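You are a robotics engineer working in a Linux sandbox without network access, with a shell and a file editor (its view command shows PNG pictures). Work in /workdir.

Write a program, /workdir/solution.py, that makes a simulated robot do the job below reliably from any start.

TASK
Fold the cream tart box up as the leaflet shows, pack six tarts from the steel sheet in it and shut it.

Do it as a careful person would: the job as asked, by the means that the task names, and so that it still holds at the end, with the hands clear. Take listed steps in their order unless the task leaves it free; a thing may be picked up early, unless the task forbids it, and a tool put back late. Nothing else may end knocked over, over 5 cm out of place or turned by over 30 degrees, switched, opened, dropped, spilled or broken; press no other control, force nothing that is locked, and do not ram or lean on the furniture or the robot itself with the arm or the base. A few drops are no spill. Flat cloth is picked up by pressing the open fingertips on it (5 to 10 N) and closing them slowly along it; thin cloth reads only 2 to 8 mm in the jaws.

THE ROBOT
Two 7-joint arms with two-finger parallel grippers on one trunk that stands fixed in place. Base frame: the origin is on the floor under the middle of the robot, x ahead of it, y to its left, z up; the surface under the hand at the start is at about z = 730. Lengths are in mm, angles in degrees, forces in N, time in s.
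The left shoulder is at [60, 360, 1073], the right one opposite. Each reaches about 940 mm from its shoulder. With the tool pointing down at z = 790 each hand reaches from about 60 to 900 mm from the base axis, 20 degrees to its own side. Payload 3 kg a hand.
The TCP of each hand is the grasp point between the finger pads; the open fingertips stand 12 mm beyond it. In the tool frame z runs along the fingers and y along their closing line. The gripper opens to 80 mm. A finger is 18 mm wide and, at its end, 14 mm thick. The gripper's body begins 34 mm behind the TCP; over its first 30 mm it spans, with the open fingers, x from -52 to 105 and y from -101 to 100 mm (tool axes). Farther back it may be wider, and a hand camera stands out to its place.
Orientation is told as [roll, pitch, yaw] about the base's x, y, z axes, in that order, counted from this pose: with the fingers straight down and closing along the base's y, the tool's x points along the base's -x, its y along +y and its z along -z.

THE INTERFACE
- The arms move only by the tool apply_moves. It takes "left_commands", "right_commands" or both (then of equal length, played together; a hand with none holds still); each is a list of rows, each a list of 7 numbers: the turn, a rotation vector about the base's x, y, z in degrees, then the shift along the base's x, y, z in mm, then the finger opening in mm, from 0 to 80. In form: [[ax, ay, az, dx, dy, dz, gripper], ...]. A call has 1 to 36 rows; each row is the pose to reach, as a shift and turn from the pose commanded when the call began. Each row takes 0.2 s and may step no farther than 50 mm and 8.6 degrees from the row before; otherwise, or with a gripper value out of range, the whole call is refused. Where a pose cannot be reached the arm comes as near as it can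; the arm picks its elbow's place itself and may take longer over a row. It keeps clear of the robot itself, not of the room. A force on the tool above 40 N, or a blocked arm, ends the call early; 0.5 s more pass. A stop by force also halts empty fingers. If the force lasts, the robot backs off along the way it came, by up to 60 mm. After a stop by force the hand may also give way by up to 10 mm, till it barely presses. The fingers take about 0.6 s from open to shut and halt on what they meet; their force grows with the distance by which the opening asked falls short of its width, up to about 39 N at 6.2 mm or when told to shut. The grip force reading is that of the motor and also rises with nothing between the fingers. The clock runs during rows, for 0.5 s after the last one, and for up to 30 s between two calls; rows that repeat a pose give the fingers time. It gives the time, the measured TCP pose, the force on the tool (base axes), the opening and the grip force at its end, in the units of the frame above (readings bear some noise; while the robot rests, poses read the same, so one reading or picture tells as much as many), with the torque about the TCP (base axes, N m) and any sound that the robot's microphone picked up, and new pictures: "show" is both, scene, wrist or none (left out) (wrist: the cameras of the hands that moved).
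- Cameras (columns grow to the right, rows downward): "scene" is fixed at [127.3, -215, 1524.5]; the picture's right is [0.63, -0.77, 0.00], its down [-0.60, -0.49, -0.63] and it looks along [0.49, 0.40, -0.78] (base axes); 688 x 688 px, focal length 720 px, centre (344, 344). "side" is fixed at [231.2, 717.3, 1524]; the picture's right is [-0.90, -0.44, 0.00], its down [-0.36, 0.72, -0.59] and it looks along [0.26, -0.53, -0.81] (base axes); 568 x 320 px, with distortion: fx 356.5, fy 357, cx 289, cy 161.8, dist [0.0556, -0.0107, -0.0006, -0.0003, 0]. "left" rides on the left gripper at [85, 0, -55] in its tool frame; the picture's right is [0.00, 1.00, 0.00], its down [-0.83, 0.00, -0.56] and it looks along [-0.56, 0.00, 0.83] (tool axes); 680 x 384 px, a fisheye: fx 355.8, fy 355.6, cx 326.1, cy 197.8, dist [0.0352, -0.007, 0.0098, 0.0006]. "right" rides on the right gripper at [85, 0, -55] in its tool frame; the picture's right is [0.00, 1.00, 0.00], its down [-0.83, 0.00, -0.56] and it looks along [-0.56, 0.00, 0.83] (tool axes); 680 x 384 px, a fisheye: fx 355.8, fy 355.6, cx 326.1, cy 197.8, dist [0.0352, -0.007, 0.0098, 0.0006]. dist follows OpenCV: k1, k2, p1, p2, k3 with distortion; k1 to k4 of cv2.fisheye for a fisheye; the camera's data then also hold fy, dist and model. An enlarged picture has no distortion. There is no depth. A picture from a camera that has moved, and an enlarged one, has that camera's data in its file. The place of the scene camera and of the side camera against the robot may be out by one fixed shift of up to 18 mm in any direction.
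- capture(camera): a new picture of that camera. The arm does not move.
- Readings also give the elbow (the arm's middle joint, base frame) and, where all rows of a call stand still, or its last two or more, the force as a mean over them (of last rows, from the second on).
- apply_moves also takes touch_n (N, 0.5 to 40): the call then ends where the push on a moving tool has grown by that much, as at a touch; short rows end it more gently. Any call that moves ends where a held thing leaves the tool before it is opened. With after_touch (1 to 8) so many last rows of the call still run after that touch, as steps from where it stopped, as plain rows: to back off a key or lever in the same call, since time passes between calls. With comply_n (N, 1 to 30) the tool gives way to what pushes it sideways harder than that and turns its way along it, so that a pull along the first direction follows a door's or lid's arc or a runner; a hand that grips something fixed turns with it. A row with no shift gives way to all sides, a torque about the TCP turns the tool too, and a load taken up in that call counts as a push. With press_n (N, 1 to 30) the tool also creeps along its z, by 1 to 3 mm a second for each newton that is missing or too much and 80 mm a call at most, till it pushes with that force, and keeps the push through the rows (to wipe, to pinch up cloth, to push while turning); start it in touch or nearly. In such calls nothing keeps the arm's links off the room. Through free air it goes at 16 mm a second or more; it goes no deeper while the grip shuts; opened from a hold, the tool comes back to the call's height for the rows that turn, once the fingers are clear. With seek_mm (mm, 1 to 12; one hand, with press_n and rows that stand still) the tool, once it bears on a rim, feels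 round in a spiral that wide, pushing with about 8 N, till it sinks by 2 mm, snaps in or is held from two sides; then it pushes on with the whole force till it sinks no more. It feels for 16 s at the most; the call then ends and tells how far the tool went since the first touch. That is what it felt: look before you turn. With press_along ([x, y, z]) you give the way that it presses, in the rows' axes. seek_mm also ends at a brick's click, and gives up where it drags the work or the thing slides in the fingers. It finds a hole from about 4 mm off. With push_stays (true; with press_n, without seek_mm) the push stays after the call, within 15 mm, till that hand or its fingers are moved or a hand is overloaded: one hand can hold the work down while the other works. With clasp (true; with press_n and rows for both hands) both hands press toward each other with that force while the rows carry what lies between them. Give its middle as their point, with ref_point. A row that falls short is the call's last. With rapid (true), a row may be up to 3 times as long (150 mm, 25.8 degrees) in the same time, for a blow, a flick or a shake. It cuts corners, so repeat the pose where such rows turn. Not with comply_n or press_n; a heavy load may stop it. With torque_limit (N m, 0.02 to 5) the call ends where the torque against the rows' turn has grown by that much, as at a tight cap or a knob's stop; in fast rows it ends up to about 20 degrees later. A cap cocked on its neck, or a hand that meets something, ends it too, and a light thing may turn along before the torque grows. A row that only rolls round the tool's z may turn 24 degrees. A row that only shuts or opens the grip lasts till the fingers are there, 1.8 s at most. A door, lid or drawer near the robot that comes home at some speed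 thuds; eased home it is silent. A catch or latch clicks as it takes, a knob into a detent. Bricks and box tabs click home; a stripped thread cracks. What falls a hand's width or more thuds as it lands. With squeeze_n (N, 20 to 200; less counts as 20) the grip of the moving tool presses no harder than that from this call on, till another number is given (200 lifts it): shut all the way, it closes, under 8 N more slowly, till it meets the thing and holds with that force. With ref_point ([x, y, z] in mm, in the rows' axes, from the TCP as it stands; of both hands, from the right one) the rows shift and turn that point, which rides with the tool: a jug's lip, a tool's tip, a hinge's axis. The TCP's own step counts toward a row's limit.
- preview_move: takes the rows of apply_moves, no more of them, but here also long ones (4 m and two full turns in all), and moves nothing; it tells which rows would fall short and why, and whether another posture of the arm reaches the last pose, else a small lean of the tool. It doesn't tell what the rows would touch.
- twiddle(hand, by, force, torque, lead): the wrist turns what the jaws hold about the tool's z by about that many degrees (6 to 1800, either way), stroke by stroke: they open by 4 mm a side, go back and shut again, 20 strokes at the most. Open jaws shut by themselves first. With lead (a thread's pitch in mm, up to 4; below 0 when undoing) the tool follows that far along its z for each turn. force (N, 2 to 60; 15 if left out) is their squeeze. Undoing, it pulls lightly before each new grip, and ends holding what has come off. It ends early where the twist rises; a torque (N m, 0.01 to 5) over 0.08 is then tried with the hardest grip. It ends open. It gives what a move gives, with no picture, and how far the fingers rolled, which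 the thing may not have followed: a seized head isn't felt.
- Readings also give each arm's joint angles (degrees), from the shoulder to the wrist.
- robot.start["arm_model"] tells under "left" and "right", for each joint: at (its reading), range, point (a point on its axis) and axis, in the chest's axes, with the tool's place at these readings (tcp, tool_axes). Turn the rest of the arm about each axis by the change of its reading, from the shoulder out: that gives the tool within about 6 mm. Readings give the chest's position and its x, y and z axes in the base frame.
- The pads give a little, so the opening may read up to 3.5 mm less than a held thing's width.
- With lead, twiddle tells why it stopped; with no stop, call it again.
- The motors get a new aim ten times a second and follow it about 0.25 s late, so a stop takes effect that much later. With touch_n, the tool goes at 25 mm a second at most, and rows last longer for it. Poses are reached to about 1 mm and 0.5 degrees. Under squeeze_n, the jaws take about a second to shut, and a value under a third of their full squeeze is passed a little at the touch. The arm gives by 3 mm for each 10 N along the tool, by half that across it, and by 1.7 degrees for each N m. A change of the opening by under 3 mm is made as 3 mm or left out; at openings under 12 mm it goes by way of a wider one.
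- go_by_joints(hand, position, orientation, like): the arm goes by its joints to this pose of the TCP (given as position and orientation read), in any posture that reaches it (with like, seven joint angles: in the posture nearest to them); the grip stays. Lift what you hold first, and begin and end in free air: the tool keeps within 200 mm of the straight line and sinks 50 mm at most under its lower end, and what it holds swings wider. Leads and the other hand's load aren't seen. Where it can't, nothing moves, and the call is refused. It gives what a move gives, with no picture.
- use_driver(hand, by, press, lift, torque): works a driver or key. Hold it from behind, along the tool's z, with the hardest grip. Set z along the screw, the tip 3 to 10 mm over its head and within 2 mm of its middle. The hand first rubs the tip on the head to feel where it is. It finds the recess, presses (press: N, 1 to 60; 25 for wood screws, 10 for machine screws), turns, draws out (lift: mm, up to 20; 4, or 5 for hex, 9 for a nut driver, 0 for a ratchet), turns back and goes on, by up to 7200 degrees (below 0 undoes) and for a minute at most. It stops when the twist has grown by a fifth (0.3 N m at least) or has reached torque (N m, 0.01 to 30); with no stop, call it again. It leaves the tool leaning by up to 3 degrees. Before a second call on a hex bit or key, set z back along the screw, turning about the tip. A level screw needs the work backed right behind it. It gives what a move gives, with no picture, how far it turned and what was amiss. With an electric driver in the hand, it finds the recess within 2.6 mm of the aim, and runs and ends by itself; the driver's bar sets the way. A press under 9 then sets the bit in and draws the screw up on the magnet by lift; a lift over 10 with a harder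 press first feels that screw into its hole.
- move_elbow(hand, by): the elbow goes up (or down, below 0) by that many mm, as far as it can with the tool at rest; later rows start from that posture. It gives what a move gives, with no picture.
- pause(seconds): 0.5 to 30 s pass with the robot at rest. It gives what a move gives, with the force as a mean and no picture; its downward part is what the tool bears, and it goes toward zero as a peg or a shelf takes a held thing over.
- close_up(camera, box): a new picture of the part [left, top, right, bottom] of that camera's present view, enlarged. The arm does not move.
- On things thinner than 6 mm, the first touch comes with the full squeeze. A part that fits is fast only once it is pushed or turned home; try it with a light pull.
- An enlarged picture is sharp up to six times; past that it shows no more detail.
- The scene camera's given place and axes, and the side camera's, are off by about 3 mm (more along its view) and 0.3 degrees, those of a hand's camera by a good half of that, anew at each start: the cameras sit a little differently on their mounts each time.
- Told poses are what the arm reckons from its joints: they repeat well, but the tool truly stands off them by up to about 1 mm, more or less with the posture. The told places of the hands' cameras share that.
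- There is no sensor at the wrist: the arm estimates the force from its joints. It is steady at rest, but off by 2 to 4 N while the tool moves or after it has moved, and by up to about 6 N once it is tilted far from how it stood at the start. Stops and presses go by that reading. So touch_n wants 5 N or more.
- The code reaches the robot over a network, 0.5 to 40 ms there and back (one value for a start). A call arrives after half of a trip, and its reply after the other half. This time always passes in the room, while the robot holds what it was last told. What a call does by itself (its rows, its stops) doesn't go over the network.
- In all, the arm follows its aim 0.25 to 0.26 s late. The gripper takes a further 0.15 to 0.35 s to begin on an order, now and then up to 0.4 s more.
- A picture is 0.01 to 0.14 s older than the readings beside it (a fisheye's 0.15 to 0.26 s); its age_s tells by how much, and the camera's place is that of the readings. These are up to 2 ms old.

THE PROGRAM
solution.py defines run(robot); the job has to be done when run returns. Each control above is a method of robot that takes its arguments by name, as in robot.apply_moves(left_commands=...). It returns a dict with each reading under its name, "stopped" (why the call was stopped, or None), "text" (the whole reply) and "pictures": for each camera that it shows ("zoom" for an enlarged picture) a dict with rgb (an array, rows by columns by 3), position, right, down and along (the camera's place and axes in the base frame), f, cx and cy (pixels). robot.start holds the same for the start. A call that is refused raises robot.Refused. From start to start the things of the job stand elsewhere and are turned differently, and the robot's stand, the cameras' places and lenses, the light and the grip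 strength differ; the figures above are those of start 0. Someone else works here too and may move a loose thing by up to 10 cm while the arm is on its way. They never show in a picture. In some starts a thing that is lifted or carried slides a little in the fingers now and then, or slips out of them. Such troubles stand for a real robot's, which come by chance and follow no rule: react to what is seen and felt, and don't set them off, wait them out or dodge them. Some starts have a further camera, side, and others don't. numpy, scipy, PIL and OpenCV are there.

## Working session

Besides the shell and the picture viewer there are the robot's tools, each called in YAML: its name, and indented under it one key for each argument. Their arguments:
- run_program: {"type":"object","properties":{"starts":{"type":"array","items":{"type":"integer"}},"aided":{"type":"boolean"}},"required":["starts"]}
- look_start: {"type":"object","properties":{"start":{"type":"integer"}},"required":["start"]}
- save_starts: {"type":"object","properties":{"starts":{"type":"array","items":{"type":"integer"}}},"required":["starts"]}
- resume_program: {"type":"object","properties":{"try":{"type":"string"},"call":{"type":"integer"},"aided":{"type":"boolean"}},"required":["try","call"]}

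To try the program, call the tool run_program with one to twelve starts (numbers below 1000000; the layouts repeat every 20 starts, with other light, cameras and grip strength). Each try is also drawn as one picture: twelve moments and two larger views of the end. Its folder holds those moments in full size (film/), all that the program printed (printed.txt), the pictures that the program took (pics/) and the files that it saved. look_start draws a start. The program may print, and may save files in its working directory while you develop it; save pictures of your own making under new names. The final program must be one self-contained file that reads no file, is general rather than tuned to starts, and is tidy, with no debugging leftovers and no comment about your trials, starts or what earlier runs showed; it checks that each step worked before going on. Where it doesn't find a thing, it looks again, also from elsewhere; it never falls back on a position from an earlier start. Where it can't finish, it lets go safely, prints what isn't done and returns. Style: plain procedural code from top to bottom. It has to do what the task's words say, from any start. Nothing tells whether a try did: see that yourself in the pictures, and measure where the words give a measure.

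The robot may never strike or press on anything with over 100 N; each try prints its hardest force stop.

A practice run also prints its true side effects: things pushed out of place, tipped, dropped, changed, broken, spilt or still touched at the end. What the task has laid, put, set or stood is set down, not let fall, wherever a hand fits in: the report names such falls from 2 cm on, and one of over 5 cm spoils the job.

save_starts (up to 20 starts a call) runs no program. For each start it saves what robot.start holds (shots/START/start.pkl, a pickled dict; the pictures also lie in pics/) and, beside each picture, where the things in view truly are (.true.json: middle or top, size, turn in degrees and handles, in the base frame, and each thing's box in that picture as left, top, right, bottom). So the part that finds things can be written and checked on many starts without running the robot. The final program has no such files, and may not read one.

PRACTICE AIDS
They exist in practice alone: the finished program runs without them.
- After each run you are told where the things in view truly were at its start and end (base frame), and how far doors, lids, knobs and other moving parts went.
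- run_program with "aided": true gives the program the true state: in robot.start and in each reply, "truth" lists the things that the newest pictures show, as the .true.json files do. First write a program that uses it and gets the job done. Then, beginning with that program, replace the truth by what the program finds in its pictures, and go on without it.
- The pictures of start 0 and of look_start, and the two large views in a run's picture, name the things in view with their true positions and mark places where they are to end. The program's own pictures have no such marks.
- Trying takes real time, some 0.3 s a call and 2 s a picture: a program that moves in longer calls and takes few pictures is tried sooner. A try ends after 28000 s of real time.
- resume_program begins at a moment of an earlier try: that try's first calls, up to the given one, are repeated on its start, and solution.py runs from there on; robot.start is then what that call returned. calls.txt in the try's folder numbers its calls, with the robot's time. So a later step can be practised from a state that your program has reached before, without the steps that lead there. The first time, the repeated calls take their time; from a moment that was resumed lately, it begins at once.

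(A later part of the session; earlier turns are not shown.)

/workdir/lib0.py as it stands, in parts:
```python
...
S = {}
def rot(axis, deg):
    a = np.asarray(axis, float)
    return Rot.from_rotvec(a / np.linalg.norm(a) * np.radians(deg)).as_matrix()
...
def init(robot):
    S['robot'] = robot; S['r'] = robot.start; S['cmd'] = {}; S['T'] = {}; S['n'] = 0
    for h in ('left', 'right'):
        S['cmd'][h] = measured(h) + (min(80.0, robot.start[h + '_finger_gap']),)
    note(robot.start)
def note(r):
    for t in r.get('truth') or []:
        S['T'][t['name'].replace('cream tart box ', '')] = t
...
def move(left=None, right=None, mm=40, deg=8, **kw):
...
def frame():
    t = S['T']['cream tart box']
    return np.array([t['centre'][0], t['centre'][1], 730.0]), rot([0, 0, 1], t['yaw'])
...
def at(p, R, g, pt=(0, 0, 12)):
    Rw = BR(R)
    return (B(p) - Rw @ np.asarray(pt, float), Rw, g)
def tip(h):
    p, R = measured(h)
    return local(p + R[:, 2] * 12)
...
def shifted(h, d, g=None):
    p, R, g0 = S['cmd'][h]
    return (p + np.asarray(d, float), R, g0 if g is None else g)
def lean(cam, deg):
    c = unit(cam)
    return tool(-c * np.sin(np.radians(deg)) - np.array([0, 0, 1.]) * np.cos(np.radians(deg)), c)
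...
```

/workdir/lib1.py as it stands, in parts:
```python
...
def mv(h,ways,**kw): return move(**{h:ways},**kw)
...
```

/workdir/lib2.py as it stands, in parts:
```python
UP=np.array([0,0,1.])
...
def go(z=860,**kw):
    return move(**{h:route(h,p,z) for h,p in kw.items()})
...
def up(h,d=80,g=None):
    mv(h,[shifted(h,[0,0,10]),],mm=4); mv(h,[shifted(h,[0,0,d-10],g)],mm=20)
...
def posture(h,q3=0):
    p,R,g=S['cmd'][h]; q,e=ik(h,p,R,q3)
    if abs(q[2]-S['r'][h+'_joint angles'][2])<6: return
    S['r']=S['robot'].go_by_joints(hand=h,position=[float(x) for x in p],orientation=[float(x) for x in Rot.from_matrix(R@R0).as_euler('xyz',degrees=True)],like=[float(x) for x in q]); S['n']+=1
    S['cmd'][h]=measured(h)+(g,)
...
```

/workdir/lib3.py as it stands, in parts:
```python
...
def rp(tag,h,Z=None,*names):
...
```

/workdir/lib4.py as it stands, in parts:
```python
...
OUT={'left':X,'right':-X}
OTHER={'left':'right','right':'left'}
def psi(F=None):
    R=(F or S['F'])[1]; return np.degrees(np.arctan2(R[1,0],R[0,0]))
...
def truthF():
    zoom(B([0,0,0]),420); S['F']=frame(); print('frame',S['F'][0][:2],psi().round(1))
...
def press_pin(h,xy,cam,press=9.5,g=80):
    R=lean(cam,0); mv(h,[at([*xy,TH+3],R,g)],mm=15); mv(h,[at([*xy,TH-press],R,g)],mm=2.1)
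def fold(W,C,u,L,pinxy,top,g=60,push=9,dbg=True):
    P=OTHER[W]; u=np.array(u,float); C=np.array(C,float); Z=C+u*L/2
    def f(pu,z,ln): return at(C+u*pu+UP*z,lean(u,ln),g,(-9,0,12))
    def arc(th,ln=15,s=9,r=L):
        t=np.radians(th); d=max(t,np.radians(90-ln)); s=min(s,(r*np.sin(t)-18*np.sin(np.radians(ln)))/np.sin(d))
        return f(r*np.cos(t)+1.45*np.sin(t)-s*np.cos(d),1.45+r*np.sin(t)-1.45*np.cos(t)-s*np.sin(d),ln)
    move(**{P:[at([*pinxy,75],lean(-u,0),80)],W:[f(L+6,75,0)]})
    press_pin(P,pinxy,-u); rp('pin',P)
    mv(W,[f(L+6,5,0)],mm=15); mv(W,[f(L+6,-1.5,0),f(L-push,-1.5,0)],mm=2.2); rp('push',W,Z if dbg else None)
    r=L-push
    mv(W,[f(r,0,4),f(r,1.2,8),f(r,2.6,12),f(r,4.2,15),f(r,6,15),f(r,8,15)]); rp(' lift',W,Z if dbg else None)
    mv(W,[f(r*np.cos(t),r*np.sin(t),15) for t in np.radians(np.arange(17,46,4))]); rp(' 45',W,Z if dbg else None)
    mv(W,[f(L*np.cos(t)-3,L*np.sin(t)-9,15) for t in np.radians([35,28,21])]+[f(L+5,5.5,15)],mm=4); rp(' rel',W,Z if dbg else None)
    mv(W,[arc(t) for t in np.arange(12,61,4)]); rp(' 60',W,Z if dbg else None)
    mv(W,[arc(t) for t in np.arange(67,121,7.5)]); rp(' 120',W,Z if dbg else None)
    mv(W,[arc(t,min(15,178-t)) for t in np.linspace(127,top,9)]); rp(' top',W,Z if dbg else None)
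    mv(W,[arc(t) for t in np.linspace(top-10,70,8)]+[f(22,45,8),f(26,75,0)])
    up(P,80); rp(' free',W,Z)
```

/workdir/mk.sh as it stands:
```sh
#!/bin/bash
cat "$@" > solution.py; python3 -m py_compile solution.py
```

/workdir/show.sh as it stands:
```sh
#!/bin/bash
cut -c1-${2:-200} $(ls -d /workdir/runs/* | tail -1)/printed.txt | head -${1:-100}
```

resume_program:
  try: "038_start6"
  call: 27
  aided: true

```text
start 6: the program ran to its end; ended at 97 s after 49 calls; force stops 6, the hardest at 40 N; side effects: none; picture: runs/039_start6/film.png
truly, at the start (base frame, mm): cream tart box middle [495.0, 252.0, 731.0], turned 2.0 degrees; tart middle [569.0, -103.0, 744.0], turned -48.0 degrees; cream tart box inside top [495.0, 253.0, 733.0], turned 2.0 degrees; tart middle [506.0, -19.0, 744.0], turned 27.0 degrees; tart middle [579.0, -29.0, 744.0], turned -23.0 degrees; tart middle [651.0, -39.0, 744.0], turned -73.0 degrees; tart middle [496.0, -93.0, 744.0], turned 2.0 degrees; tart middle [641.0, -113.0, 744.0], turned -98.0 degrees; steel sheet middle [574.0, -66.0, 734.0], turned 82.0 degrees; cream tart box right back ear middle [605.0, 354.0, 731.0], turned to 0.0 degrees (shut 90.0, open 0.0); cream tart box back wall middle [491.0, 351.0, 731.0], turned to -0.0 degrees (shut 90.0, open 0.0); cream tart box right lid wing middle [592.0, 451.0, 731.0], turned to 0.0 degrees (shut 90.0, open 0.0); basket middle [555.0, -325.0, 748.0], turned -90.0 degrees; cream tart box right side middle [609.0, 256.0, 731.0], turned to 0.0 degrees (shut 90.0, open 0.0); cream tart box lid middle [488.0, 445.0, 731.0], turned to 0.0 degrees (shut 90.0, open 0.0); leaflet middle [848.0, 227.0, 863.0], turned -92.0 degrees
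truly, at the end (base frame, mm): cream tart box middle [492.0, 282.0, 731.0], turned 64.0 degrees; tart middle [569.0, -103.0, 744.0], turned -48.0 degrees; cream tart box inside top [491.0, 283.0, 733.0], turned 64.0 degrees; tart middle [506.0, -19.0, 744.0], turned 27.0 degrees; tart middle [579.0, -29.0, 744.0], turned -23.0 degrees; tart middle [651.0, -39.0, 744.0], turned -73.0 degrees; tart middle [496.0, -93.0, 744.0], turned 2.0 degrees; tart middle [641.0, -113.0, 744.0], turned -98.0 degrees; cream tart box right side middle [534.0, 369.0, 754.0], turned to 78.5 degrees (shut 90.0, open 0.0); cream tart box left side middle [443.0, 179.0, 732.0], turned to 0.2 degrees (shut 90.0, open 0.0); cream tart box left front ear middle [535.0, 136.0, 732.0], turned to 0.1 degrees (shut 90.0, open 0.0); cream tart box right back ear middle [452.0, 420.0, 751.0], turned to -25.8 degrees (shut 90.0, open 0.0); cream tart box right front ear middle [628.0, 336.0, 751.0], turned to -23.5 degrees (shut 90.0, open 0.0); cream tart box left back ear middle [354.0, 222.0, 732.0], turned to 0.2 degrees (shut 90.0, open 0.0); cream tart box back wall middle [403.0, 325.0, 732.0], turned to 0.0 degrees (shut 90.0, open 0.0); cream tart box front wall middle [582.0, 239.0, 732.0], turned to 0.1 degrees (shut 90.0, open 0.0)
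truly, parts that move: cream tart box right back ear turns from 90 (shut) to 0 (open) degrees: 0 at the start, -40.7 to 0.1 on the way, -25.8 at the end; cream tart box back wall turns from 90 (shut) to 0 (open) degrees: -0 at the start, -0.1 to 0.2 on the way, 0 at the end; cream tart box right lid wing turns from 90 (shut) to 0 (open) degrees: 0 at the start, 0 to 0.3 on the way, 0.3 at the end; cream tart box right side turns from 90 (shut) to 0 (open) degrees: 0 at the start, 0 to 151.2 on the way, 78.5 at the end; cream tart box lid turns from 90 (shut) to 0 (open) degrees: 0 at the start, 0 to 0.1 on the way, 0 at the end; cream tart box inner wall turns from 90 (shut) to 0 (open) degrees: 0 at the start, 0 to 0.1 on the way, 0 at the end; cream tart box wall top turns from 90 (shut) to 0 (open) degrees: -0 at the start, -0.1 to -0 on the way, -0 at the end; cream tart box front wall turns from 90 (shut) to 0 (open) degrees: -0 at the start, -0.1 to 0.1 on the way, 0.1 at the end
7] do[-0.8 -0.7 0.6] g59.5/0.1 |[-1 0] t0 Rside=40 
 rel[13] F[-1.  0.9 0.2] dp[-0.4 0.5 0.4] do[-0. 0. 0.] g59.8/0.2 |[1 0] t0 Rside=12 
 60[15] F[6.5 2.2 1.2] dp[3.2 0. 2. ] do[-0.3 -0.3 0.5] g59.5/0.1 |[1 0] t0 Rside=58 
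 120[17] F[ 3.5 -0.2 0.6] dp[ 2.2 -0.3 1.8] do[-0.2 -0.3 0.3] g59.8/0.0 |[1 0] t0 Rside=117 
 top[19] F[ 7.1 4.7 24.7] dp[ 5. -0.6 10.5] do[-0.1 -0.2 0.2] g59.8/0.1 |[1 0] t0 Rside=151 Rback ear=-40 Rfront ear=-40 
 free[23] F[-0.1 0.5 0.2] dp[ 0.1 -0.4 -0.2] do[-0.1 0. -0.2] g59.8/0.1 |[1 0] t0 Rside=79 Rback ear=-25 Rfront ear=-25 
frame [489. 277.] 64.0
pin[28] F[-3.1 8.7 26.2] dp[-0. -0.  9.6] do[-0. -0.2 -0.2] g79.8/0.6
RESYNC right [-3.9 -9.4  2. ] stopped in row 7 (right hand): the force on the tool passed its limit at 40 N (the readings are from after the stop); the commanded pose is now the measured one []
push[30] F[ 0.  1.8 -1.3] dp[0. 0. 0.] do[0. 0. 0.] g59.8/0.0 STOP stopped in row 7 (right hand): the force on the tool passed its limit at 40 N (the reading |[ 0 -1] t0 Rside=79 Rback ear=-25 Rfront ear=-25 
RESYNC right [-0.7 -2.4 -4.6] stopped in row 2 (right hand): the force on the tool passed its limit at 40 N (the readings are from after the stop); the commanded pose is now the measured one []
 lift[32] F[ 0.  0.4 -0.1] dp[0. 0. 0.] do[0. 0. 0.] g59.8/0.0 STOP stopped in row 2 (right hand): the force on the tool passed its limit at 40 N (the reading |[ 5 -1] t0 Rside=78 Rback ear=-25 Rfront ear=-24 
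 45[34] F[ 0.8 -0.3 -1.1] dp[0.4 0. 0.5] do[-0.  0.2 0.2] g59.8/0.0 |[ 6 -1] t0 Rside=78 Rback ear=-25 Rfront ear=-23 
 rel[36] F[ 2.1 0.3 -0.8] dp[-0.3 -0.  0.1] do[-0.  0.3 0.2] g59.8/0.0 |[ 6 -1] t0 Rside=78 Rback ear=-25 Rfront ear=-23 
RESYNC right [ -9.7 -18.9 -26.1] stopped in row 3 (right hand): the force on the tool passed its limit at 40 N (the readings are from after the stop); the commanded pose is now the measured one []
 60[38] F[ 0.8 0.2 -1.1] dp[0. 0. 0.] do[0. 0. 0.] g59.8/0.0 STOP stopped in row 3 (right hand): the force on the tool passed its limit at 40 N (the reading |[ 6 -1] t0 Rside=78 Rback ear=-25 Rfront ear=-23 
 120[40] F[ 0.4 -0. -2.9] dp[ 0.1 -0.  0.1] do[ 0.1 -0.1 0.2] g59.8/0.0 |[ 6 -1] t0 Rside=78 Rback ear=-25 Rfront ear=-23 
 top[42] F[ 1.1 -0. -0.7] dp[ 0.1 -0.1 -0.1] do[-0.3 0.1 0.1] g59.8/0.0 |[ 6 -1] t0 Rside=78 Rback ear=-25 Rfront ear=-23 
 free[46] F[ 0.1 -0.5 -1.5] dp[-0.2 -0.4 -0.2] do[ 0. -0.  0.1] g59.8/0.1 |[ 6 -1] t0 Rside=78 Rback ear=-25 Rfront ear=-23 
frame [492. 282.] 64.0
```

```bash
cd /workdir; ./show.sh 6; grep -n close_up runs/039_start6/calls.txt | tail -18 | head -10; python3 - <<'E'
s=open('lib4.py').read()
s=s.replace("""    mv(W,[f(L+6,5,0)],mm=15); mv(W,[f(L+6,-1.5,0),f(L-push,-1.5,0)],mm=2.2); rp('push',W,Z if dbg else None)
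""","""    mv(W,[f(L+4,4,0)],mm=15); mv(W,[f(L+4,-1.5,0)],mm=2); z0=tip(W)[2]; rp('table %.1f'%z0,W)
    mv(W,[f(L+4,z0+.6,0),f(L-1,z0+.6,0)],mm=2.2); rp('touch',W)
    mv(W,[f(L-push,z0+.3,0)],mm=2.2); rp('push',W,Z if dbg else None)
""")
s=s.replace("""    mv(W,[arc(t) for t in np.linspace(top-10,70,8)]""","""    if S.get('test'):
        back=[arc(t) for t in np.linspace(top-10,50,9)]; fwd=[arc(t) for t in np.linspace(60,top,9)]
        mv(W,back); rp(' back',W,Z); mv(W,fwd); S['robot'].pause(seconds=25); rp(' held',W,Z); mv(W,back); rp(' back',W,Z)
        for i in range(3): mv(W,fwd+back)
        rp(' cycled',W,Z); mv(W,fwd); rp(' top',W,Z)
    mv(W,[arc(t) for t in np.linspace(top-10,70,8)]""")
open('lib4.py','w').write(s)
E
cat > e18.py <<'E'
def run(robot):
    init(robot); truth0(); S['test']=1
    fold('right',[-91.5,-15,0],-X,45,(62,5),136); truthF()
def truth0():
    r=S['robot'].capture(camera='scene'); note(r); S['F']=frame(); print('frame',S['F'][0][:2],psi().round(1))
E
./mk.sh lib0.py lib1.py lib2.py lib3.py lib4.py e18.py
```

```text
[ -14   13    2  136    0   32 -127] [ 50  21   1 122   0  36 -12]
pin[5] F[-5.5 -0.3 17. ] dp[ 0.9 -0.7 9.5] do[ 0. -0.2 0.2] g80.1/0.1
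push[7] F[20.8 -0.5 0.5] dp[8.6 0.2 2.5] do[-0.2 -0.6 0.5] g59.8/0.1 |[0 0] t0 
 lift[9] F[15.9 -0.6 -2.8] dp[7.1 0.3 1.2] do[-0.5 -0.7 0.6] g59.8/0.1 |[-1 0] t0 Rside=10 
 45[11] F[15.6 2.6 7.4] dp[8.1 0.2 4.7] do[-0.8 -0.7 0.6] g59.5/0.1 |[-1 0] t0 Rside=40 
 rel[13] F[-1.  0.9 0.2] dp[-0.4 0.5 0.4] do[-0. 0. 0.] g59.8/0.2 |[1 0] t0 Rside=12 
36:36 51.6 s close_up
38:38 53.4 s close_up
40:40 55.5 s close_up
42:42 58.3 s close_up
44:44 61.5 s close_up
46:46 63.7 s close_up
48:48 66.7 s close_up
52:52 71.9 s close_up
53:53 71.9 s close_up
59:59 79.8 s close_up
```

resume_program:
  try: "039_start6"
  call: 53
  aided: true

```text
start 6: the program ran to its end; ended at 149 s after 40 calls; force stops 0; side effects: none; picture: runs/040_start6/film.png
truly, at the start (base frame, mm): cream tart box middle [495.0, 252.0, 731.0], turned 2.0 degrees; tart middle [569.0, -103.0, 744.0], turned -48.0 degrees; cream tart box inside top [495.0, 253.0, 733.0], turned 2.0 degrees; tart middle [506.0, -19.0, 744.0], turned 27.0 degrees; tart middle [579.0, -29.0, 744.0], turned -23.0 degrees; tart middle [651.0, -39.0, 744.0], turned -73.0 degrees; tart middle [496.0, -93.0, 744.0], turned 2.0 degrees; tart middle [641.0, -113.0, 744.0], turned -98.0 degrees; steel sheet middle [574.0, -66.0, 734.0], turned 82.0 degrees; cream tart box right back ear middle [605.0, 354.0, 731.0], turned to 0.0 degrees (shut 90.0, open 0.0); cream tart box back wall middle [491.0, 351.0, 731.0], turned to -0.0 degrees (shut 90.0, open 0.0); cream tart box right lid wing middle [592.0, 451.0, 731.0], turned to 0.0 degrees (shut 90.0, open 0.0); basket middle [555.0, -325.0, 748.0], turned -90.0 degrees; cream tart box right side middle [609.0, 256.0, 731.0], turned to 0.0 degrees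 (shut 90.0, open 0.0); cream tart box lid middle [488.0, 445.0, 731.0], turned to 0.0 degrees (shut 90.0, open 0.0); leaflet middle [848.0, 227.0, 863.0], turned -92.0 degrees
truly, at the end (base frame, mm): cream tart box middle [490.0, 277.0, 731.0], turned 64.0 degrees; tart middle [569.0, -103.0, 744.0], turned -48.0 degrees; cream tart box inside top [488.0, 278.0, 733.0], turned 64.0 degrees; tart middle [506.0, -19.0, 744.0], turned 27.0 degrees; tart middle [579.0, -29.0, 744.0], turned -23.0 degrees; tart middle [651.0, -39.0, 744.0], turned -73.0 degrees; tart middle [496.0, -93.0, 744.0], turned 2.0 degrees; tart middle [641.0, -113.0, 744.0], turned -98.0 degrees; cream tart box right side middle [531.0, 364.0, 754.0], turned to 78.4 degrees (shut 90.0, open 0.0); cream tart box left side middle [448.0, 190.0, 754.0], turned to 77.8 degrees (shut 90.0, open 0.0); cream tart box left front ear middle [540.0, 146.0, 754.0], turned to 0.0 degrees (shut 90.0, open 0.0); cream tart box right back ear middle [449.0, 415.0, 751.0], turned to -25.7 degrees (shut 90.0, open 0.0); cream tart box right front ear middle [626.0, 331.0, 751.0], turned to -23.5 degrees (shut 90.0, open 0.0); cream tart box left back ear middle [359.0, 233.0, 753.0], turned to 0.1 degrees (shut 90.0, open 0.0); cream tart box back wall middle [400.0, 320.0, 732.0], turned to 0.1 degrees (shut 90.0, open 0.0); cream tart box front wall middle [579.0, 234.0, 732.0], turned to 0.1 degrees (shut 90.0, open 0.0)
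truly, parts that move: cream tart box right back ear turns from 90 (shut) to 0 (open) degrees: 0 at the start, -40.7 to 0 on the way, -25.7 at the end; cream tart box back wall turns from 90 (shut) to 0 (open) degrees: -0 at the start, -0 to 0.2 on the way, 0.1 at the end; cream tart box right lid wing turns from 90 (shut) to 0 (open) degrees: 0 at the start, 0 to 0.3 on the way, 0.3 at the end; cream tart box right side turns from 90 (shut) to 0 (open) degrees: 0 at the start, 0 to 151.2 on the way, 78.4 at the end; cream tart box lid turns from 90 (shut) to 0 (open) degrees: 0 at the start, 0 to 0 on the way, 0 at the end; cream tart box left front ear turns from 90 (shut) to 0 (open) degrees: 0 at the start, 0 to 0 on the way, 0 at the end; cream tart box wall top turns from 90 (shut) to 0 (open) degrees: -0 at the start, -0 to -0 on the way, -0 at the end; cream tart box front wall turns from 90 (shut) to 0 (open) degrees: 0.1 at the start, 0.1 to 0.1 on the way, 0.1 at the end
frame [489. 277.] 64.0
pin[3] F[-2.3 6.1 25.7] dp[-0.4 0.  9.8] do[-0. -0.2 -0.1] g79.8/0.2
table 0.4[5] F[-0.9 -0.5 3.2] dp[-0.2 0.4 1.9] do[-0. -0.1 -0.1] g59.8/0.1
touch[6] F[-2.7 -0.3 -0.5] dp[-1.1 0.6 -0.1] do[-0.1 0. -0.1] g59.8/0.0
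push[7] F[-17.5 -1.8  5.1] dp[-5.6 -1.  0.3] do[-0.1 0.7 0.3] g60.2/0.3 |[ 3 -2] t0 Rside=78 Rback ear=-25 Rfront ear=-24 
 lift[9] F[-11.7 -2.4 -2. ] dp[-4.1 -0.8 -2.4] do[-0.2 0.7 0.2] g59.8/0.1 |[ 4 -1] t0 Rside=78 Lside=5 Rback ear=-25 Rfront ear=-23 
 45[11] F[-18.7 -1.3  7.2] dp[-5.4 -1.  2.5] do[-0.2 0.5 0.4] g59.8/0.1 |[ 5 -2] t0 Rside=78 Lside=36 Rback ear=-25 Rfront ear=-23 
 rel[13] F[ 0.9 -0.1 -0.6] dp[-0.2 0.6 0.1] do[-0.3 0.1 0.2] g59.8/0.1 |[ 4 -2] t0 Rside=78 Lside=10 Rback ear=-25 Rfront ear=-23 
 60[15] F[-8. -0.2 1.2] dp[-1.9 -0.4 1.2] do[-0.3 0.3 0.3] g59.8/0.0 |[ 4 -2] t0 Rside=78 Lside=51 Rback ear=-25 Rfront ear=-23 
 120[17] F[-3.2 -0.7 2.1] dp[-0.6 0.3 1.7] do[-0.2 0.1 0.4] g59.8/0.1 |[ 4 -2] t0 Lside=111 Rside=78 Rback ear=-25 Rfront ear=-23 
 top[19] F[-2.7 -1.1 2.9] dp[0.1 0.1 2.4] do[-0.2 -0.  0.3] g59.8/0.1 |[ 4 -2] t0 Lside=128 Rside=78 Rback ear=-25 Rfront ear=-23 
 back[21] F[ 0.3 -0.3 -1.2] dp[-0.3 0.4 0.1] do[-0.3 0.1 0.2] g59.8/0.1 |[ 4 -2] t0 Rside=78 Lside=66 Rback ear=-25 Rfront ear=-23 
 held[23] F[-2.1 0.6 2.3] dp[0.4 0.3 1.9] do[-0.1 -0.  0.4] g59.8/0.2 |[ 3 -2] t0 Lside=131 Rside=78 Rback ear=-25 Rfront ear=-23 
 back[25] F[1.6 0.2 0.1] dp[0.4 0.4 0.2] do[-0.3 0.1 0.2] g59.8/0.1 |[ 3 -2] t0 Rside=78 Lside=77 Rback ear=-25 Rfront ear=-23 
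 cycled[29] F[ 0.5 0.5 -0.3] dp[-0.2 -0.2 0.4] do[-0.3 -0.  0.2] g59.8/0.1 |[ 3 -2] t0 Rside=78 Lside=77 Rback ear=-25 Rfront ear=-23 
 top[31] F[-0.8 0.9 4.2] dp[0.2 0.4 1.7] do[-0.1 -0.  0.4] g60.2/0.6 |[ 3 -2] t0 Lside=131 Rside=78 Rback ear=-25 Rfront ear=-23 
 free[35] F[ 1. -0.3 0.6] dp[ 0.5 -0.2 -0.2] do[ 0.1 -0.1 0.2] g59.8/0.1 |[ 0 -1] t0 Rside=78 Lside=77 Rback ear=-25 Rfront ear=-23 
frame [490. 277.] 64.0
```

```bash
cd /workdir; ./show.sh 8
```

```text
frame [489. 277.] 64.0
pin[3] F[-2.3 6.1 25.7] dp[-0.4 0.  9.8] do[-0. -0.2 -0.1] g79.8/0.2
table 0.4[5] F[-0.9 -0.5 3.2] dp[-0.2 0.4 1.9] do[-0. -0.1 -0.1] g59.8/0.1
touch[6] F[-2.7 -0.3 -0.5] dp[-1.1 0.6 -0.1] do[-0.1 0. -0.1] g59.8/0.0
push[7] F[-17.5 -1.8  5.1] dp[-5.6 -1.  0.3] do[-0.1 0.7 0.3] g60.2/0.3 |[ 3 -2] t0 Rside=78 Rback ear=-25 Rfront ear=-24 
 lift[9] F[-11.7 -2.4 -2. ] dp[-4.1 -0.8 -2.4] do[-0.2 0.7 0.2] g59.8/0.1 |[ 4 -1] t0 Rside=78 Lside=5 Rback ear=-25 Rfront ear=-23 
 45[11] F[-18.7 -1.3  7.2] dp[-5.4 -1.  2.5] do[-0.2 0.5 0.4] g59.8/0.1 |[ 5 -2] t0 Rside=78 Lside=36 Rback ear=-25 Rfront ear=-23 
 rel[13] F[ 0.9 -0.1 -0.6] dp[-0.2 0.6 0.1] do[-0.3 0.1 0.2] g59.8/0.1 |[ 4 -2] t0 Rside=78 Lside=10 Rback ear=-25 Rfront ear=-23 
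```

```bash
cd /workdir; tail -2 runs/040_start6/calls.txt; cat >> lib4.py <<'E'
def truth0():
    r=S['robot'].capture(camera='scene'); note(r); S['F']=frame(); print('frame',S['F'][0][:2],psi().round(1))
def earpose(sx,sy,cam,side=80):
    t=np.radians(side); w=np.array([sx*np.cos(t),0,np.sin(t)]); m=np.array([-sx*np.sin(t),0,np.cos(t)])
    def f(th,r=33,z=20,off=0):
        a=np.radians(th); e=np.array([-sx*np.sin(a),sy*np.cos(a),0]); n=np.array([sx*np.cos(a),sy*np.sin(a),0])
        h=np.array([sx*(91.5+np.interp(th,[0,90,180],[44,30,z])/np.tan(t)),sy*73.5,z])
        return at(h+e*r+n*(1.45+off+9*abs(n[0])+14*abs(n[1])),lean(cam,0),0)
    return f
def ear(W,sx,sy,top,hold=0,name=None):
    f=earpose(sx,sy,OUT[W]); Z=[sx*90,sy*80,20]
    mv(W,[f(-40,z=80)]); mv(W,[f(-40)],mm=15)
    for tp in top:
        mv(W,[f(t) for t in np.arange(-30,tp+.1,10)]); rp('ear %d'%tp,W,Z)
        if hold: S['robot'].pause(seconds=hold)
        mv(W,[f(t) for t in np.arange(tp-15,tp*.4,-15)]); rp(' back',W,Z)
    mv(W,[shifted(W,[0,0,70])],mm=20)
E
cat > e18.py <<'E'
def run(robot):
    init(robot); truth0()
    W='right';P='left';u=-X;C=np.array([-91.5,-15,0]);L=45;g=60;Z=C
    def f(pu,z,ln): return at(C+u*pu+UP*z,lean(u,ln),g,(-9,0,12))
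    def arc(th,ln=15,s=9,r=L):
        t=np.radians(th); d=max(t,np.radians(90-ln)); s=min(s,(r*np.sin(t)-18*np.sin(np.radians(ln)))/np.sin(d))
        return f(r*np.cos(t)+1.45*np.sin(t)-s*np.cos(d),1.45+r*np.sin(t)-1.45*np.cos(t)-s*np.sin(d),ln)
    press_pin(P,(62,5),-u,6)
    mv(W,[f(35,80,15),arc(55)],mm=15); top=137
    back=[arc(t) for t in np.linspace(top-10,55,9)]; fwd=[arc(t) for t in np.linspace(60,top,9)]
    for n in (1,3):
        mv(W,fwd)
        for i in range(n): robot.pause(seconds=30)
        rp(' held',W,Z); mv(W,back); rp(' back',W,Z)
    robot.pause(seconds=30); rp(' later',W,Z)
    mv(W,[f(35,80,0)])
    ear('right',-1,-1,[60,100,130])
    ear('right',-1,1,[110],10)
    up(P,80); truthF()
E
./mk.sh lib0.py lib1.py lib2.py lib3.py lib4.py e18.py
```

```text
92 149.1 s close_up
93 149.2 s close_up
```

resume_program:
  try: "040_start6"
  call: 93
  aided: true

```text
start 6: the program ran to its end; ended at 355 s after 46 calls; force stops 1, the hardest at 40 N; side effects: none; picture: runs/041_start6/film.png
truly, at the start (base frame, mm): cream tart box middle [495.0, 252.0, 731.0], turned 2.0 degrees; tart middle [569.0, -103.0, 744.0], turned -48.0 degrees; cream tart box inside top [495.0, 253.0, 733.0], turned 2.0 degrees; tart middle [506.0, -19.0, 744.0], turned 27.0 degrees; tart middle [579.0, -29.0, 744.0], turned -23.0 degrees; tart middle [651.0, -39.0, 744.0], turned -73.0 degrees; tart middle [496.0, -93.0, 744.0], turned 2.0 degrees; tart middle [641.0, -113.0, 744.0], turned -98.0 degrees; steel sheet middle [574.0, -66.0, 734.0], turned 82.0 degrees; cream tart box right back ear middle [605.0, 354.0, 731.0], turned to 0.0 degrees (shut 90.0, open 0.0); cream tart box back wall middle [491.0, 351.0, 731.0],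 turned to -0.0 degrees (shut 90.0, open 0.0); cream tart box right lid wing middle [592.0, 451.0, 731.0], turned to 0.0 degrees (shut 90.0, open 0.0); basket middle [555.0, -325.0, 748.0], turned -90.0 degrees; cream tart box right side middle [609.0, 256.0, 731.0], turned to 0.0 degrees (shut 90.0, open 0.0); cream tart box lid middle [488.0, 445.0, 731.0], turned to 0.0 degrees (shut 90.0, open 0.0); leaflet middle [848.0, 227.0, 863.0], turned -92.0 degrees
truly, at the end (base frame, mm): cream tart box middle [480.0, 331.0, 731.0], turned 67.0 degrees; tart middle [569.0, -103.0, 744.0], turned -48.0 degrees; cream tart box inside top [478.0, 331.0, 733.0], turned 67.0 degrees; tart middle [506.0, -19.0, 744.0], turned 27.0 degrees; tart middle [579.0, -29.0, 744.0], turned -23.0 degrees; tart middle [651.0, -39.0, 744.0], turned -73.0 degrees; tart middle [496.0, -93.0, 744.0], turned 2.0 degrees; tart middle [641.0, -113.0, 744.0], turned -98.0 degrees; cream tart box left back ear middle [352.0, 280.0, 753.0], turned to -1.2 degrees (shut 90.0, open 0.0); cream tart box left side middle [443.0, 243.0, 754.0], turned to 80.2 degrees (shut 90.0, open 0.0); cream tart box right side middle [517.0, 420.0, 754.0], turned to 77.4 degrees (shut 90.0, open 0.0); cream tart box front wall middle [572.0, 292.0, 732.0], turned to -0.0 degrees (shut 90.0, open 0.0); cream tart box left lid wing middle [259.0, 310.0, 732.0], turned to 0.1 degrees (shut 90.0, open 0.0); cream tart box right front ear middle [613.0, 390.0, 751.0], turned to -21.4 degrees (shut 90.0, open 0.0); cream tart box wall top middle [595.0, 282.0, 732.0], turned to 0.4 degrees (shut 90.0, open 0.0); cream tart box back wall middle [388.0, 369.0, 732.0], turned to 0.1 degrees (shut 90.0, open 0.0)
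truly, parts that move: cream tart box right back ear turns from 90 (shut) to 0 (open) degrees: 0 at the start, -25.8 to 0 on the way, -24.1 at the end; cream tart box back wall turns from 90 (shut) to 0 (open) degrees: -0 at the start, -0 to 0.2 on the way, 0.1 at the end; cream tart box right lid wing turns from 90 (shut) to 0 (open) degrees: 0 at the start, 0 to 0 on the way, 0 at the end; cream tart box right side turns from 90 (shut) to 0 (open) degrees: 0 at the start, 0 to 79.1 on the way, 77.4 at the end; cream tart box lid turns from 90 (shut) to 0 (open) degrees: 0 at the start, 0 to 0 on the way, 0 at the end; cream tart box left side turns from 90 (shut) to 0 (open) degrees: 0.1 at the start, -0.1 to 134.9 on the way, 80.2 at the end; cream tart box right front ear turns from 90 (shut) to 0 (open) degrees: -25.4 at the start, -25.4 to -21.4 on the way, -21.4 at the end; cream tart box left front ear turns from 90 (shut) to 0 (open) degrees: 0 at the start, -1.4 to 19 on the way, 7.2 at the end
-1 
 held[8] F[-2.1 -0.8 2.7] dp[-0.9 0.  1. ] do[ 0.  0.2 -0.1] g59.8/0.1 |[ 0 -1] t0 Lside=134 Rside=78 Lfront ear=-1 Rback ear=-25 Rfront ear=-23 Lback ear=-1 
 back[10] F[ 1.1 -0.7 -1. ] dp[0. 0.3 0.2] do[-0.1 0.1 -0.1] g59.8/0.0 |[ 0 -1] t0 Rside=78 Lside=80 Lfront ear=-1 Rback ear=-25 Rfront ear=-23 Lback ear=-1 
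 later[11] F[ 1.1 -0.7 -1. ] dp[0. 0.3 0.2] do[-0.1 0.1 -0.1] g59.8/0.0 |[ 0 -1] t0 Rside=78 Lside=80 Lfront ear=-1 Rback ear=-25 Rfront ear=-23 Lback ear=-1 
ear 60[16] F[-13.4 -5.4  2.2] dp[-4.7 -4.7 0.4] do[-0.3 0.6 0.1] g0.0/17.0 |[ 3 -2] t1 Lfront ear=19 Rside=78 front wall=-2 Rback ear=-24 inner wall=1 Lside=102 Rfront ear=-23
 back[18] F[ 0.8 0.2 -1.2] dp[0.1 0.5 0.5] do[-0.4 -0.  0.2] g0.0/17.9 |[ 3 -1] t0 Lfront ear=8 Rside=78 Rback ear=-24 Lside=90 inner wall=1 
RESYNC right [ 6.6 -9.5  0.5] stopped in row 14 (right hand): the force on the tool passed its limit at 40 N (the readings are from after the stop); the commanded pose is now the measured one []
ear 100[20] F[-1.2 -0.3 -0.1] dp[0. 0. 0.] do[0. 0. 0.] g0.0/0.1 STOP stopped in row 14 (right hand): the force on the tool passed its limit at 40 N (the readin |[32 18] t0 Lfront ear=7 Rside=77 Lside=85 Rfront ear=-23 inner wall=1 
 back[22] F[ 1.3 0.1 -0.2] dp[-0.7 0.3 0.7] do[-0. -0.2 -0.2] g0.0/0.1 |[33 18] t0 Lfront ear=7 Rside=77 Rfront ear=-23 Lside=80 inner wall=1
ear 130[24] F[ 0.7 -0.5 -0.2] dp[-0.8 0.6 0.3] do[ 0.1 -0.2 -0.2] g0.0/0.1 |[43 32] t0 Lfront ear=7 Rside=77 Lside=83 Rfront ear=-21 inner wall=1 
 back[26] F[ 2.9 -0.6 -2.2] dp[-0.6 0.7 0.5] do[ 0.1 -0.2 -0.2] g0.0/0.0 |[44 33] t0 Lfront ear=7 Rside=77 Rfront ear=-21 Lside=80 inner wall=1 
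RESYNC right [-47.5 -28.    0.1] None ['right hand out of reach, approached as far as the arm can: row 6 (row 6: the arm would meet the other arm; short by 4.0 mm and 0.0 degrees)']
ear 110[31] F[ 0.3 -1.1 -1.1] dp[0. 0. 0.] do[0. 0. 0.] g0.0/0.1 |[44 33] t0 Lback ear=-1 Rside=77 Lside=80 Rfront ear=-21 inner wall=1
RESYNC right [ -9.8 -18.6   0.4] None ['right hand out of reach, approached as far as the arm can: row 1 (row 1: the arm would meet the other arm; short by 24.0 mm and 0.0 degrees)']
 back[33] F[ 0.3 -1.2 -1.1] dp[0. 0. 0.] do[0. 0. 0.] g0.0/0.1 |[44 33] t0 Lback ear=-1 Rside=77 Lside=80 Rfront ear=-21 inner wall=1
RESYNC right [  0.    0.  -61.4] None ['right hand out of reach, approached as far as the arm can: row 1 (row 1: the arm would meet the other arm; short by 9.0 mm and 0.0 degrees)']
frame [480. 331.] 67.0
```

```bash
cd /workdir; python3 - <<'E'
s=open('lib4.py').read()
s=s[:s.index('def fold(')]+'''def truth0():
    r=S['robot'].capture(camera='scene'); note(r); S['F']=frame(); print('frame',S['F'][0][:2],psi().round(1))
def fold(W,C,u,L,pinxy,top,g=60,push=9,dbg=False,hold=20):
    P=OTHER[W]; u=np.array(u,float); C=np.array(C,float); Z=C+u*L/2; D=Z if dbg else None
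    def f(pu,z,ln): return at(C+u*pu+UP*z,lean(u,ln),g,(-9,0,12))
    def arc(th,ln=15,s=9,r=L):
        t=np.radians(th); d=max(t,np.radians(90-ln)); s=min(s,(r*np.sin(t)-18*np.sin(np.radians(ln)))/np.sin(d))
        return f(r*np.cos(t)+1.45*np.sin(t)-s*np.cos(d),1.45+r*np.sin(t)-1.45*np.cos(t)-s*np.sin(d),ln)
    move(**{P:[at([*pinxy,75],lean(-u,0),80)],W:[f(L+4,75,0)]})
    press_pin(P,pinxy,-u); rp('pin',P)
    mv(W,[f(L+4,4,0)],mm=15); mv(W,[f(L+4,-1.5,0)],mm=2); z0=tip(W)[2]
    r=L-push
    mv(W,[f(L+4,z0+.6,0),f(L-1,z0+.6,0),f(r,z0+.3,0)],mm=2.2); rp('push',W,D)
    mv(W,[f(r,0,4),f(r,1.2,8),f(r,2.6,12),f(r,4.2,15),f(r,6,15),f(r,8,15)]+[f(r*np.cos(t),r*np.sin(t),15) for t in np.radians(np.arange(17,46,4))]); rp(' 45',W,Z)
    mv(W,[f(L*np.cos(t)-3,L*np.sin(t)-9,15) for t in np.radians([35,28,21])]+[f(L+5,5.5,15)],mm=4)
    mv(W,[arc(t) for t in np.arange(12,61,4)]); rp(' 60',W,D)
    mv(W,[arc(t,min(15,178-t)) for t in np.linspace(67,top,12)]); S['robot'].pause(seconds=hold); rp(' top',W,Z)
    mv(W,[arc(t) for t in np.linspace(top-10,70,8)]+[f(22,45,8),f(26,75,0)])
    up(P,80); rp(' free',W,Z)
def earpose(sx,sy):
    def f(th,z=14,dr=0):
        a=np.radians(th); e=np.array([-sx*np.sin(a),sy*np.cos(a),0]); n=np.array([sx*np.cos(a),sy*np.sin(a),0])
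        h=np.array([sx*(91.5+np.interp(th,[60,120],[2,7])),sy*73.5,z]); ln=np.interp(th,[50,90],[20,0])
        if th<=90: return at(h+e*(np.interp(th,[60,90],[44,48])+dr)+n*1.45+Y*sy*14,lean(X*sx,ln),0,(-9,0,12))
        return at(h+e*np.interp(th,[90,120],[30,40])+n*1.45+Y*sy*14,lean(X*sx,0),0,(9,0,12))
    return f
def ear(W,sx,sy,top,hold=0):
    f=earpose(sx,sy); Z=[sx*90,sy*80,20]
    mv(W,[f(-25,80,-12)]); mv(W,[f(-25,14,-12)],mm=15); t0=-10
    for tp in top:
        mv(W,[f(t) for t in np.arange(t0,tp+.1,10)]+[f(tp)])
        if hold: S['robot'].pause(seconds=hold)
        rp('ear %d'%tp,W,Z); t0=(tp*.35)//10*10
        mv(W,[f(t) for t in np.arange(tp-15,t0,-15)]); rp(' back',W,Z)
    mv(W,[shifted(W,[0,0,70])],mm=20)
'''
open('lib4.py','w').write(s)
E
cat > e18.py <<'E'
def run(robot):
    init(robot); truth0()
    go(left=at([200,20,130],lean(X,0),60),right=at([-200,-20,130],lean(-X,0),80))
    posture('left');posture('right')
    fold('left',[91.5,15,0],X,45,(-62,-5),138); truthF()
    fold('right',[-91.5,-15,0],-X,45,(62,5),140); truthF()
    press_pin('left',(62,5),X,5)
    ear('right',-1,-1,[60,100,130])
    up('left',80); truthF()
E
./mk.sh lib0.py lib1.py lib2.py lib3.py lib4.py e18.py
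```

```text
(no output)
```

resume_program:
  try: "038_start6"
  call: 27
  aided: true

```text
start 6: the program ran to its end; ended at 160 s after 60 calls; force stops 0; side effects: none; picture: runs/042_start6/film.png
truly, at the start (base frame, mm): cream tart box middle [495.0, 252.0, 731.0], turned 2.0 degrees; tart middle [569.0, -103.0, 744.0], turned -48.0 degrees; cream tart box inside top [495.0, 253.0, 733.0], turned 2.0 degrees; tart middle [506.0, -19.0, 744.0], turned 27.0 degrees; tart middle [579.0, -29.0, 744.0], turned -23.0 degrees; tart middle [651.0, -39.0, 744.0], turned -73.0 degrees; tart middle [496.0, -93.0, 744.0], turned 2.0 degrees; tart middle [641.0, -113.0, 744.0], turned -98.0 degrees; steel sheet middle [574.0, -66.0, 734.0], turned 82.0 degrees; cream tart box right back ear middle [605.0, 354.0, 731.0], turned to 0.0 degrees (shut 90.0, open 0.0); cream tart box back wall middle [491.0, 351.0, 731.0], turned to -0.0 degrees (shut 90.0, open 0.0); cream tart box right lid wing middle [592.0, 451.0, 731.0], turned to 0.0 degrees (shut 90.0, open 0.0); basket middle [555.0, -325.0, 748.0], turned -90.0 degrees; cream tart box right side middle [609.0, 256.0, 731.0], turned to 0.0 degrees (shut 90.0, open 0.0); cream tart box lid middle [488.0, 445.0, 731.0], turned to 0.0 degrees (shut 90.0, open 0.0); leaflet middle [848.0, 227.0, 863.0], turned -92.0 degrees
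truly, at the end (base frame, mm): cream tart box middle [491.0, 276.0, 731.0], turned 64.0 degrees; tart middle [569.0, -103.0, 744.0], turned -48.0 degrees; cream tart box inside top [490.0, 277.0, 733.0], turned 64.0 degrees; tart middle [506.0, -19.0, 744.0], turned 27.0 degrees; tart middle [579.0, -29.0, 744.0], turned -23.0 degrees; tart middle [651.0, -39.0, 744.0], turned -73.0 degrees; tart middle [496.0, -93.0, 744.0], turned 2.0 degrees; tart middle [641.0, -113.0, 744.0], turned -98.0 degrees; cream tart box left front ear middle [534.0, 175.0, 761.0], turned to 70.5 degrees (shut 90.0, open 0.0); cream tart box right side middle [533.0, 362.0, 754.0], turned to 80.7 degrees (shut 90.0, open 0.0); cream tart box wall top middle [604.0, 222.0, 732.0], turned to -0.1 degrees (shut 90.0, open 0.0); cream tart box front wall middle [581.0, 233.0, 732.0], turned to 0.0 degrees (shut 90.0, open 0.0); cream tart box right back ear middle [444.0, 405.0, 754.0], turned to -1.1 degrees (shut 90.0, open 0.0); cream tart box inner wall middle [627.0, 211.0, 732.0], turned to 0.0 degrees (shut 90.0, open 0.0); cream tart box right front ear middle [625.0, 318.0, 754.0], turned to -1.1 degrees (shut 90.0, open 0.0); cream tart box left side middle [449.0, 188.0, 753.0], turned to 73.0 degrees (shut 90.0, open 0.0)
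truly, parts that move: cream tart box right back ear turns from 90 (shut) to 0 (open) degrees: 0 at the start, -2.8 to 0.1 on the way, -1.1 at the end; cream tart box back wall turns from 90 (shut) to 0 (open) degrees: -0 at the start, -0 to 0.1 on the way, 0.1 at the end; cream tart box right lid wing turns from 90 (shut) to 0 (open) degrees: 0 at the start, 0 to 0.3 on the way, 0.3 at the end; cream tart box right side turns from 90 (shut) to 0 (open) degrees: 0 at the start, 0 to 135.8 on the way, 80.7 at the end; cream tart box lid turns from 90 (shut) to 0 (open) degrees: 0 at the start, 0 to 0 on the way, 0 at the end; cream tart box left front ear turns from 90 (shut) to 0 (open) degrees: 0 at the start, 0 to 138.1 on the way, 70.5 at the end; cream tart box wall top turns from 90 (shut) to 0 (open) degrees: -0 at the start, -0.1 to -0 on the way, -0.1 at the end; cream tart box front wall turns from 90 (shut) to 0 (open) degrees: 0.1 at the start, 0 to 0.1 on the way, 0 at the end
frame [489. 276.] 64.0
pin[5] F[-5.3 1.2 15.7] dp[0.9 0.5 9.7] do[-0. -0.3 -0.1] g80.1/0.0
push[8] F[19.5 -0.4 -0.6] dp[8.3 0.8 2. ] do[-0.3 -0.6 0.5] g59.5/0.0
 45[9] F[16.2 1.1 7.7] dp[7.7 0. 5.1] do[-0.3 -0.7 0.3] g59.5/0.1 |[-1 0] t0 Rside=39 
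 60[12] F[6.9 2.5 2.2] dp[ 3.2 -0.  2.2] do[-0.3 -0.3 0.3] g59.5/0.1
 top[13] F[4.1 1.9 2.7] dp[ 2.3 -0.2 2. ] do[-0.2 -0.3 0.1] g59.8/0.4 |[1 0] t0 Rside=135 Rback ear=-2 Rfront ear=-2 
 free[17] F[ 0.6 -0.5 -1. ] dp[ 0. -0.2 0.1] do[-0.1 0.1 0. ] g59.8/0.0 |[ 0 -1] t0 Rside=80 Rback ear=-1 Rfront ear=-1 
frame [490. 276.] 64.0
pin[22] F[-2.9 7.7 25.6] dp[ 0.3 -0.1 9.9] do[ 0. -0.2 -0. ] g79.8/0.1
push[25] F[-13.6 -0.6  5. ] dp[-5.7 -0.6 0.3] do[-0.  0.5 0.1] g60.2/0.4
 45[26] F[-21.1 -0.6  7.5] dp[-6.4 -1.  1.8] do[0.2 0.4 0.1] g59.8/0.0 |[ 5 -2] t0 Rside=80 Lside=34 Rback ear=-1 Rfront ear=-1 
 60[29] F[-14.9  1.1  7.8] dp[-4.5 0.4 3.3] do[0.2 0. 0.1] g60.2/0.3
 top[30] F[0.1 0.2 2.8] dp[-0.2 0.8 1.4] do[ 0.3 -0.4 -0. ] g59.8/0.7 |[ 4 -3] t0 Lside=133 Rside=80 Rback ear=-1 Rfront ear=-1 
 free[34] F[-0.3 -0.8 0.7] dp[-0.1 0.1 -0.4] do[-0.1 -0.2 -0.1] g59.8/0.1 |[ 0 -1] t0 Rside=80 Lside=79 Rback ear=-1 Rfront ear=-1 
frame [491. 276.] 64.0
ear 60[41] F[ 1. -0.2 -0.2] dp[ 0.2 -0.  0.4] do[ 0.4 -0.1 -0.2] g0.0/17.1 |[0 0] t0 Lfront ear=64 Rside=80 Rback ear=-1 Rfront ear=-1 Lside=89
 back[43] F[ 0.3 0.7 -1.3] dp[-0.9 0.5 0.2] do[ 0.2 -0.3 -0.1] g0.0/16.6 |[0 0] t0 Lfront ear=30 Rside=80 Rback ear=-1 Rfront ear=-1 
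ear 100[45] F[ 0. -0.5 0.7] dp[-0.4 0.8 0.6] do[-0. -0.4 -0.1] g0.0/17.4 |[0 0] t0 Lfront ear=118 Rside=80 Lside=88 Rback ear=-1 Rfront ear=-1
 back[47] F[ 0.  1.1 -1.1] dp[-0.3 1.2 0.3] do[ 0.3 -0.3 0. ] g0.0/17.4 |[0 0] t0 Rside=80 Lfront ear=59 Rback ear=-1 Rfront ear=-1 
ear 130[49] F[ 1.2 1.2 -0.1] dp[-1.1 0.2 0.6] do[-0. -0.3 -0.1] g0.0/17.3 |[0 0] t0 Lfront ear=138 Rside=80 Lside=75 Rback ear=-1 Rfront ear=-1
 back[51] F[ 0.4 1.7 -1.1] dp[-0.1 0.9 0.2] do[0.2 0. 0.1] g0.0/17.3 |[ 0 -1] t0 Lfront ear=70 Rside=80 Rback ear=-1 Rfront ear=-1 
frame [491. 276.] 64.0
```

```bash
cd /workdir; grep -n close_up runs/042_start6/calls.txt | tail -9 | head -4; cat >> lib4.py <<'E'
def ear(W,sx,sy,top=135,hold=8):
    f=earpose(sx,sy); Z=[sx*90,sy*80,20]
    mv(W,[f(-25,80,-12)]); mv(W,[f(-25,14,-12)],mm=15)
    mv(W,[f(t) for t in np.arange(-10,top,10)]+[f(top)]); S['robot'].pause(seconds=hold); rp('ear',W,Z)
    mv(W,[f(t) for t in np.arange(top-15,55,-15)]+[f(55),f(55,70)]); rp(' back',W,Z)
def ears():
    for W,sx in (('left',1),('right',-1)):
        P=OTHER[W]; xy=(-60*sx,-107*sx)
        move(**{P:[at([*xy,80],lean(OUT[P],0),0)],W:[at([120*sx,100*sx,85],lean(OUT[W],0),0)]})
        press_pin(P,xy,OUT[P],6,0)
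        ear(W,sx,sx); ear(W,sx,-sx); up(P,80); truthF()
def front(dbg=True):
    W,P='right','left'; H=np.array([0,-76.5,1.45]); Z=[0,-80,20]; D=Z if dbg else None
    def f(x,y,z,ln=0,g=0):
        R=rot(X,ln)@lean(-X,0); s=np.sign(R[1,1])
        return at([x,y,z],R,g,(0,s*(g/2+14),12))
    move(**{P:[at([50,5,80],lean(X,0),80)],W:[f(-22,-174.3,80)]})
    press_pin(P,(50,5),X); rp('pin',P)
    x=-18; L=93.8; e=-170.3; r=L-6
    mv(W,[f(x,e-4,4)],mm=15); mv(W,[f(x,e-4,-1.5)],mm=2); z0=tip(W)[2]
    mv(W,[f(x,e-4,z0+.6),f(x,e+1,z0+.6),f(x,e+6,z0+.3)],mm=2.2); rp('push',W,D)
    mv(W,[f(x,-76.5-np.sqrt(r*r-z*z),z,min(10,z*1.8)) for z in (1,2.5,4,6,8,11,14,18,22,26,30,35,40,45,50)]); rp(' 35',W,Z)
    mv(W,[f(x,-76.5-np.sqrt(L*L-z*z),z-9,10) for z in (45,35,25)]+[f(x,e-8,6,10)],mm=8); rp(' rel',W,D)
    x=-68; L=96.5
    mv(W,[f(x,e-10,5.5,10)],mm=15)
    def a1(th):
        t=np.radians(th); return f(x,-76.5-L*np.cos(t)-1.45*np.sin(t)+1.5,max(5.5,1.45+L*np.sin(t)-9),10)
    mv(W,[a1(t) for t in np.arange(6,51,4)]); rp(' 50',W,D)
    mv(W,[a1(t) for t in np.arange(55,91,5)]); rp(' 90',W,D)
    def a2(th,g=0):
        t=np.radians(th); return f(x,-76.5+40*np.sin(t)-1.45*np.cos(t),46.7+40*np.cos(t)+1.45*np.sin(t),10,g)
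    mv(W,[a2(t) for t in np.arange(7.5,46,7.5)]); rp(' a45',W,D)
    mv(W,[a2(t) for t in np.arange(52.5,76,7.5)]); rp(' a75',W,D)
    mv(W,[a2(75,38)]*4); rp(' open',W,D)
    mv(W,[f(x,-38,z,10,38) for z in (53,49,45,41)]); rp(' z41',W,D)
    mv(W,[f(x,-38,z,ln,38) for z,ln in ((37,10),(33,8),(29,6),(25,4))]); rp(' z25',W,D)
    mv(W,[f(x,-39,z,ln,38) for z,ln in ((20,2),(15,0),(10,0))]); rp(' z10',W,D)
    for g in (28,18,12,0):
        mv(W,[at([x,-73,10],lean(-X,0),g)]*3,squeeze_n=25); rp(' g%d'%g,W,D)
    mv(W,[at([x,-73,10],lean(-X,0),24)]*3); rp(' open',W,D)
    mv(W,[at([x,-73,80],lean(-X,0),24)],mm=15); up(P,80); rp(' free',W,Z)
E
cat > e18.py <<'E'
def run(robot):
    init(robot); truth0()
    ears(); front(); truthF()
E
./mk.sh lib0.py lib1.py lib2.py lib3.py lib4.py e18.py
```

```text
66:66 138.6 s close_up
67:67 138.7 s close_up
73:73 146.7 s close_up
75:75 147.7 s close_up
```

```bash
cd /workdir; python3 - <<'E'
s=open('lib4.py').read()
s=s.replace("mv(W,[f(x,e-10,5.5,10)],mm=15)","mv(W,[f(x,e-30,5.5,0,38)]+[f(x,e-30,5.5,0,38)]*3,mm=15)")
s=s.replace("max(5.5,1.45+L*np.sin(t)-9),10)","max(5.5,1.45+L*np.sin(t)-11),np.interp(th,[10,30],[0,10]),38)")
s=s.replace("def a2(th,g=0)","def a2(th,g=38)").replace("    mv(W,[a2(75,38)]*4); rp(' open',W,D)\n","")
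open('lib4.py','w').write(s)
E
./mk.sh lib0.py lib1.py lib2.py lib3.py lib4.py e18.py
```

```text
(no output)
```

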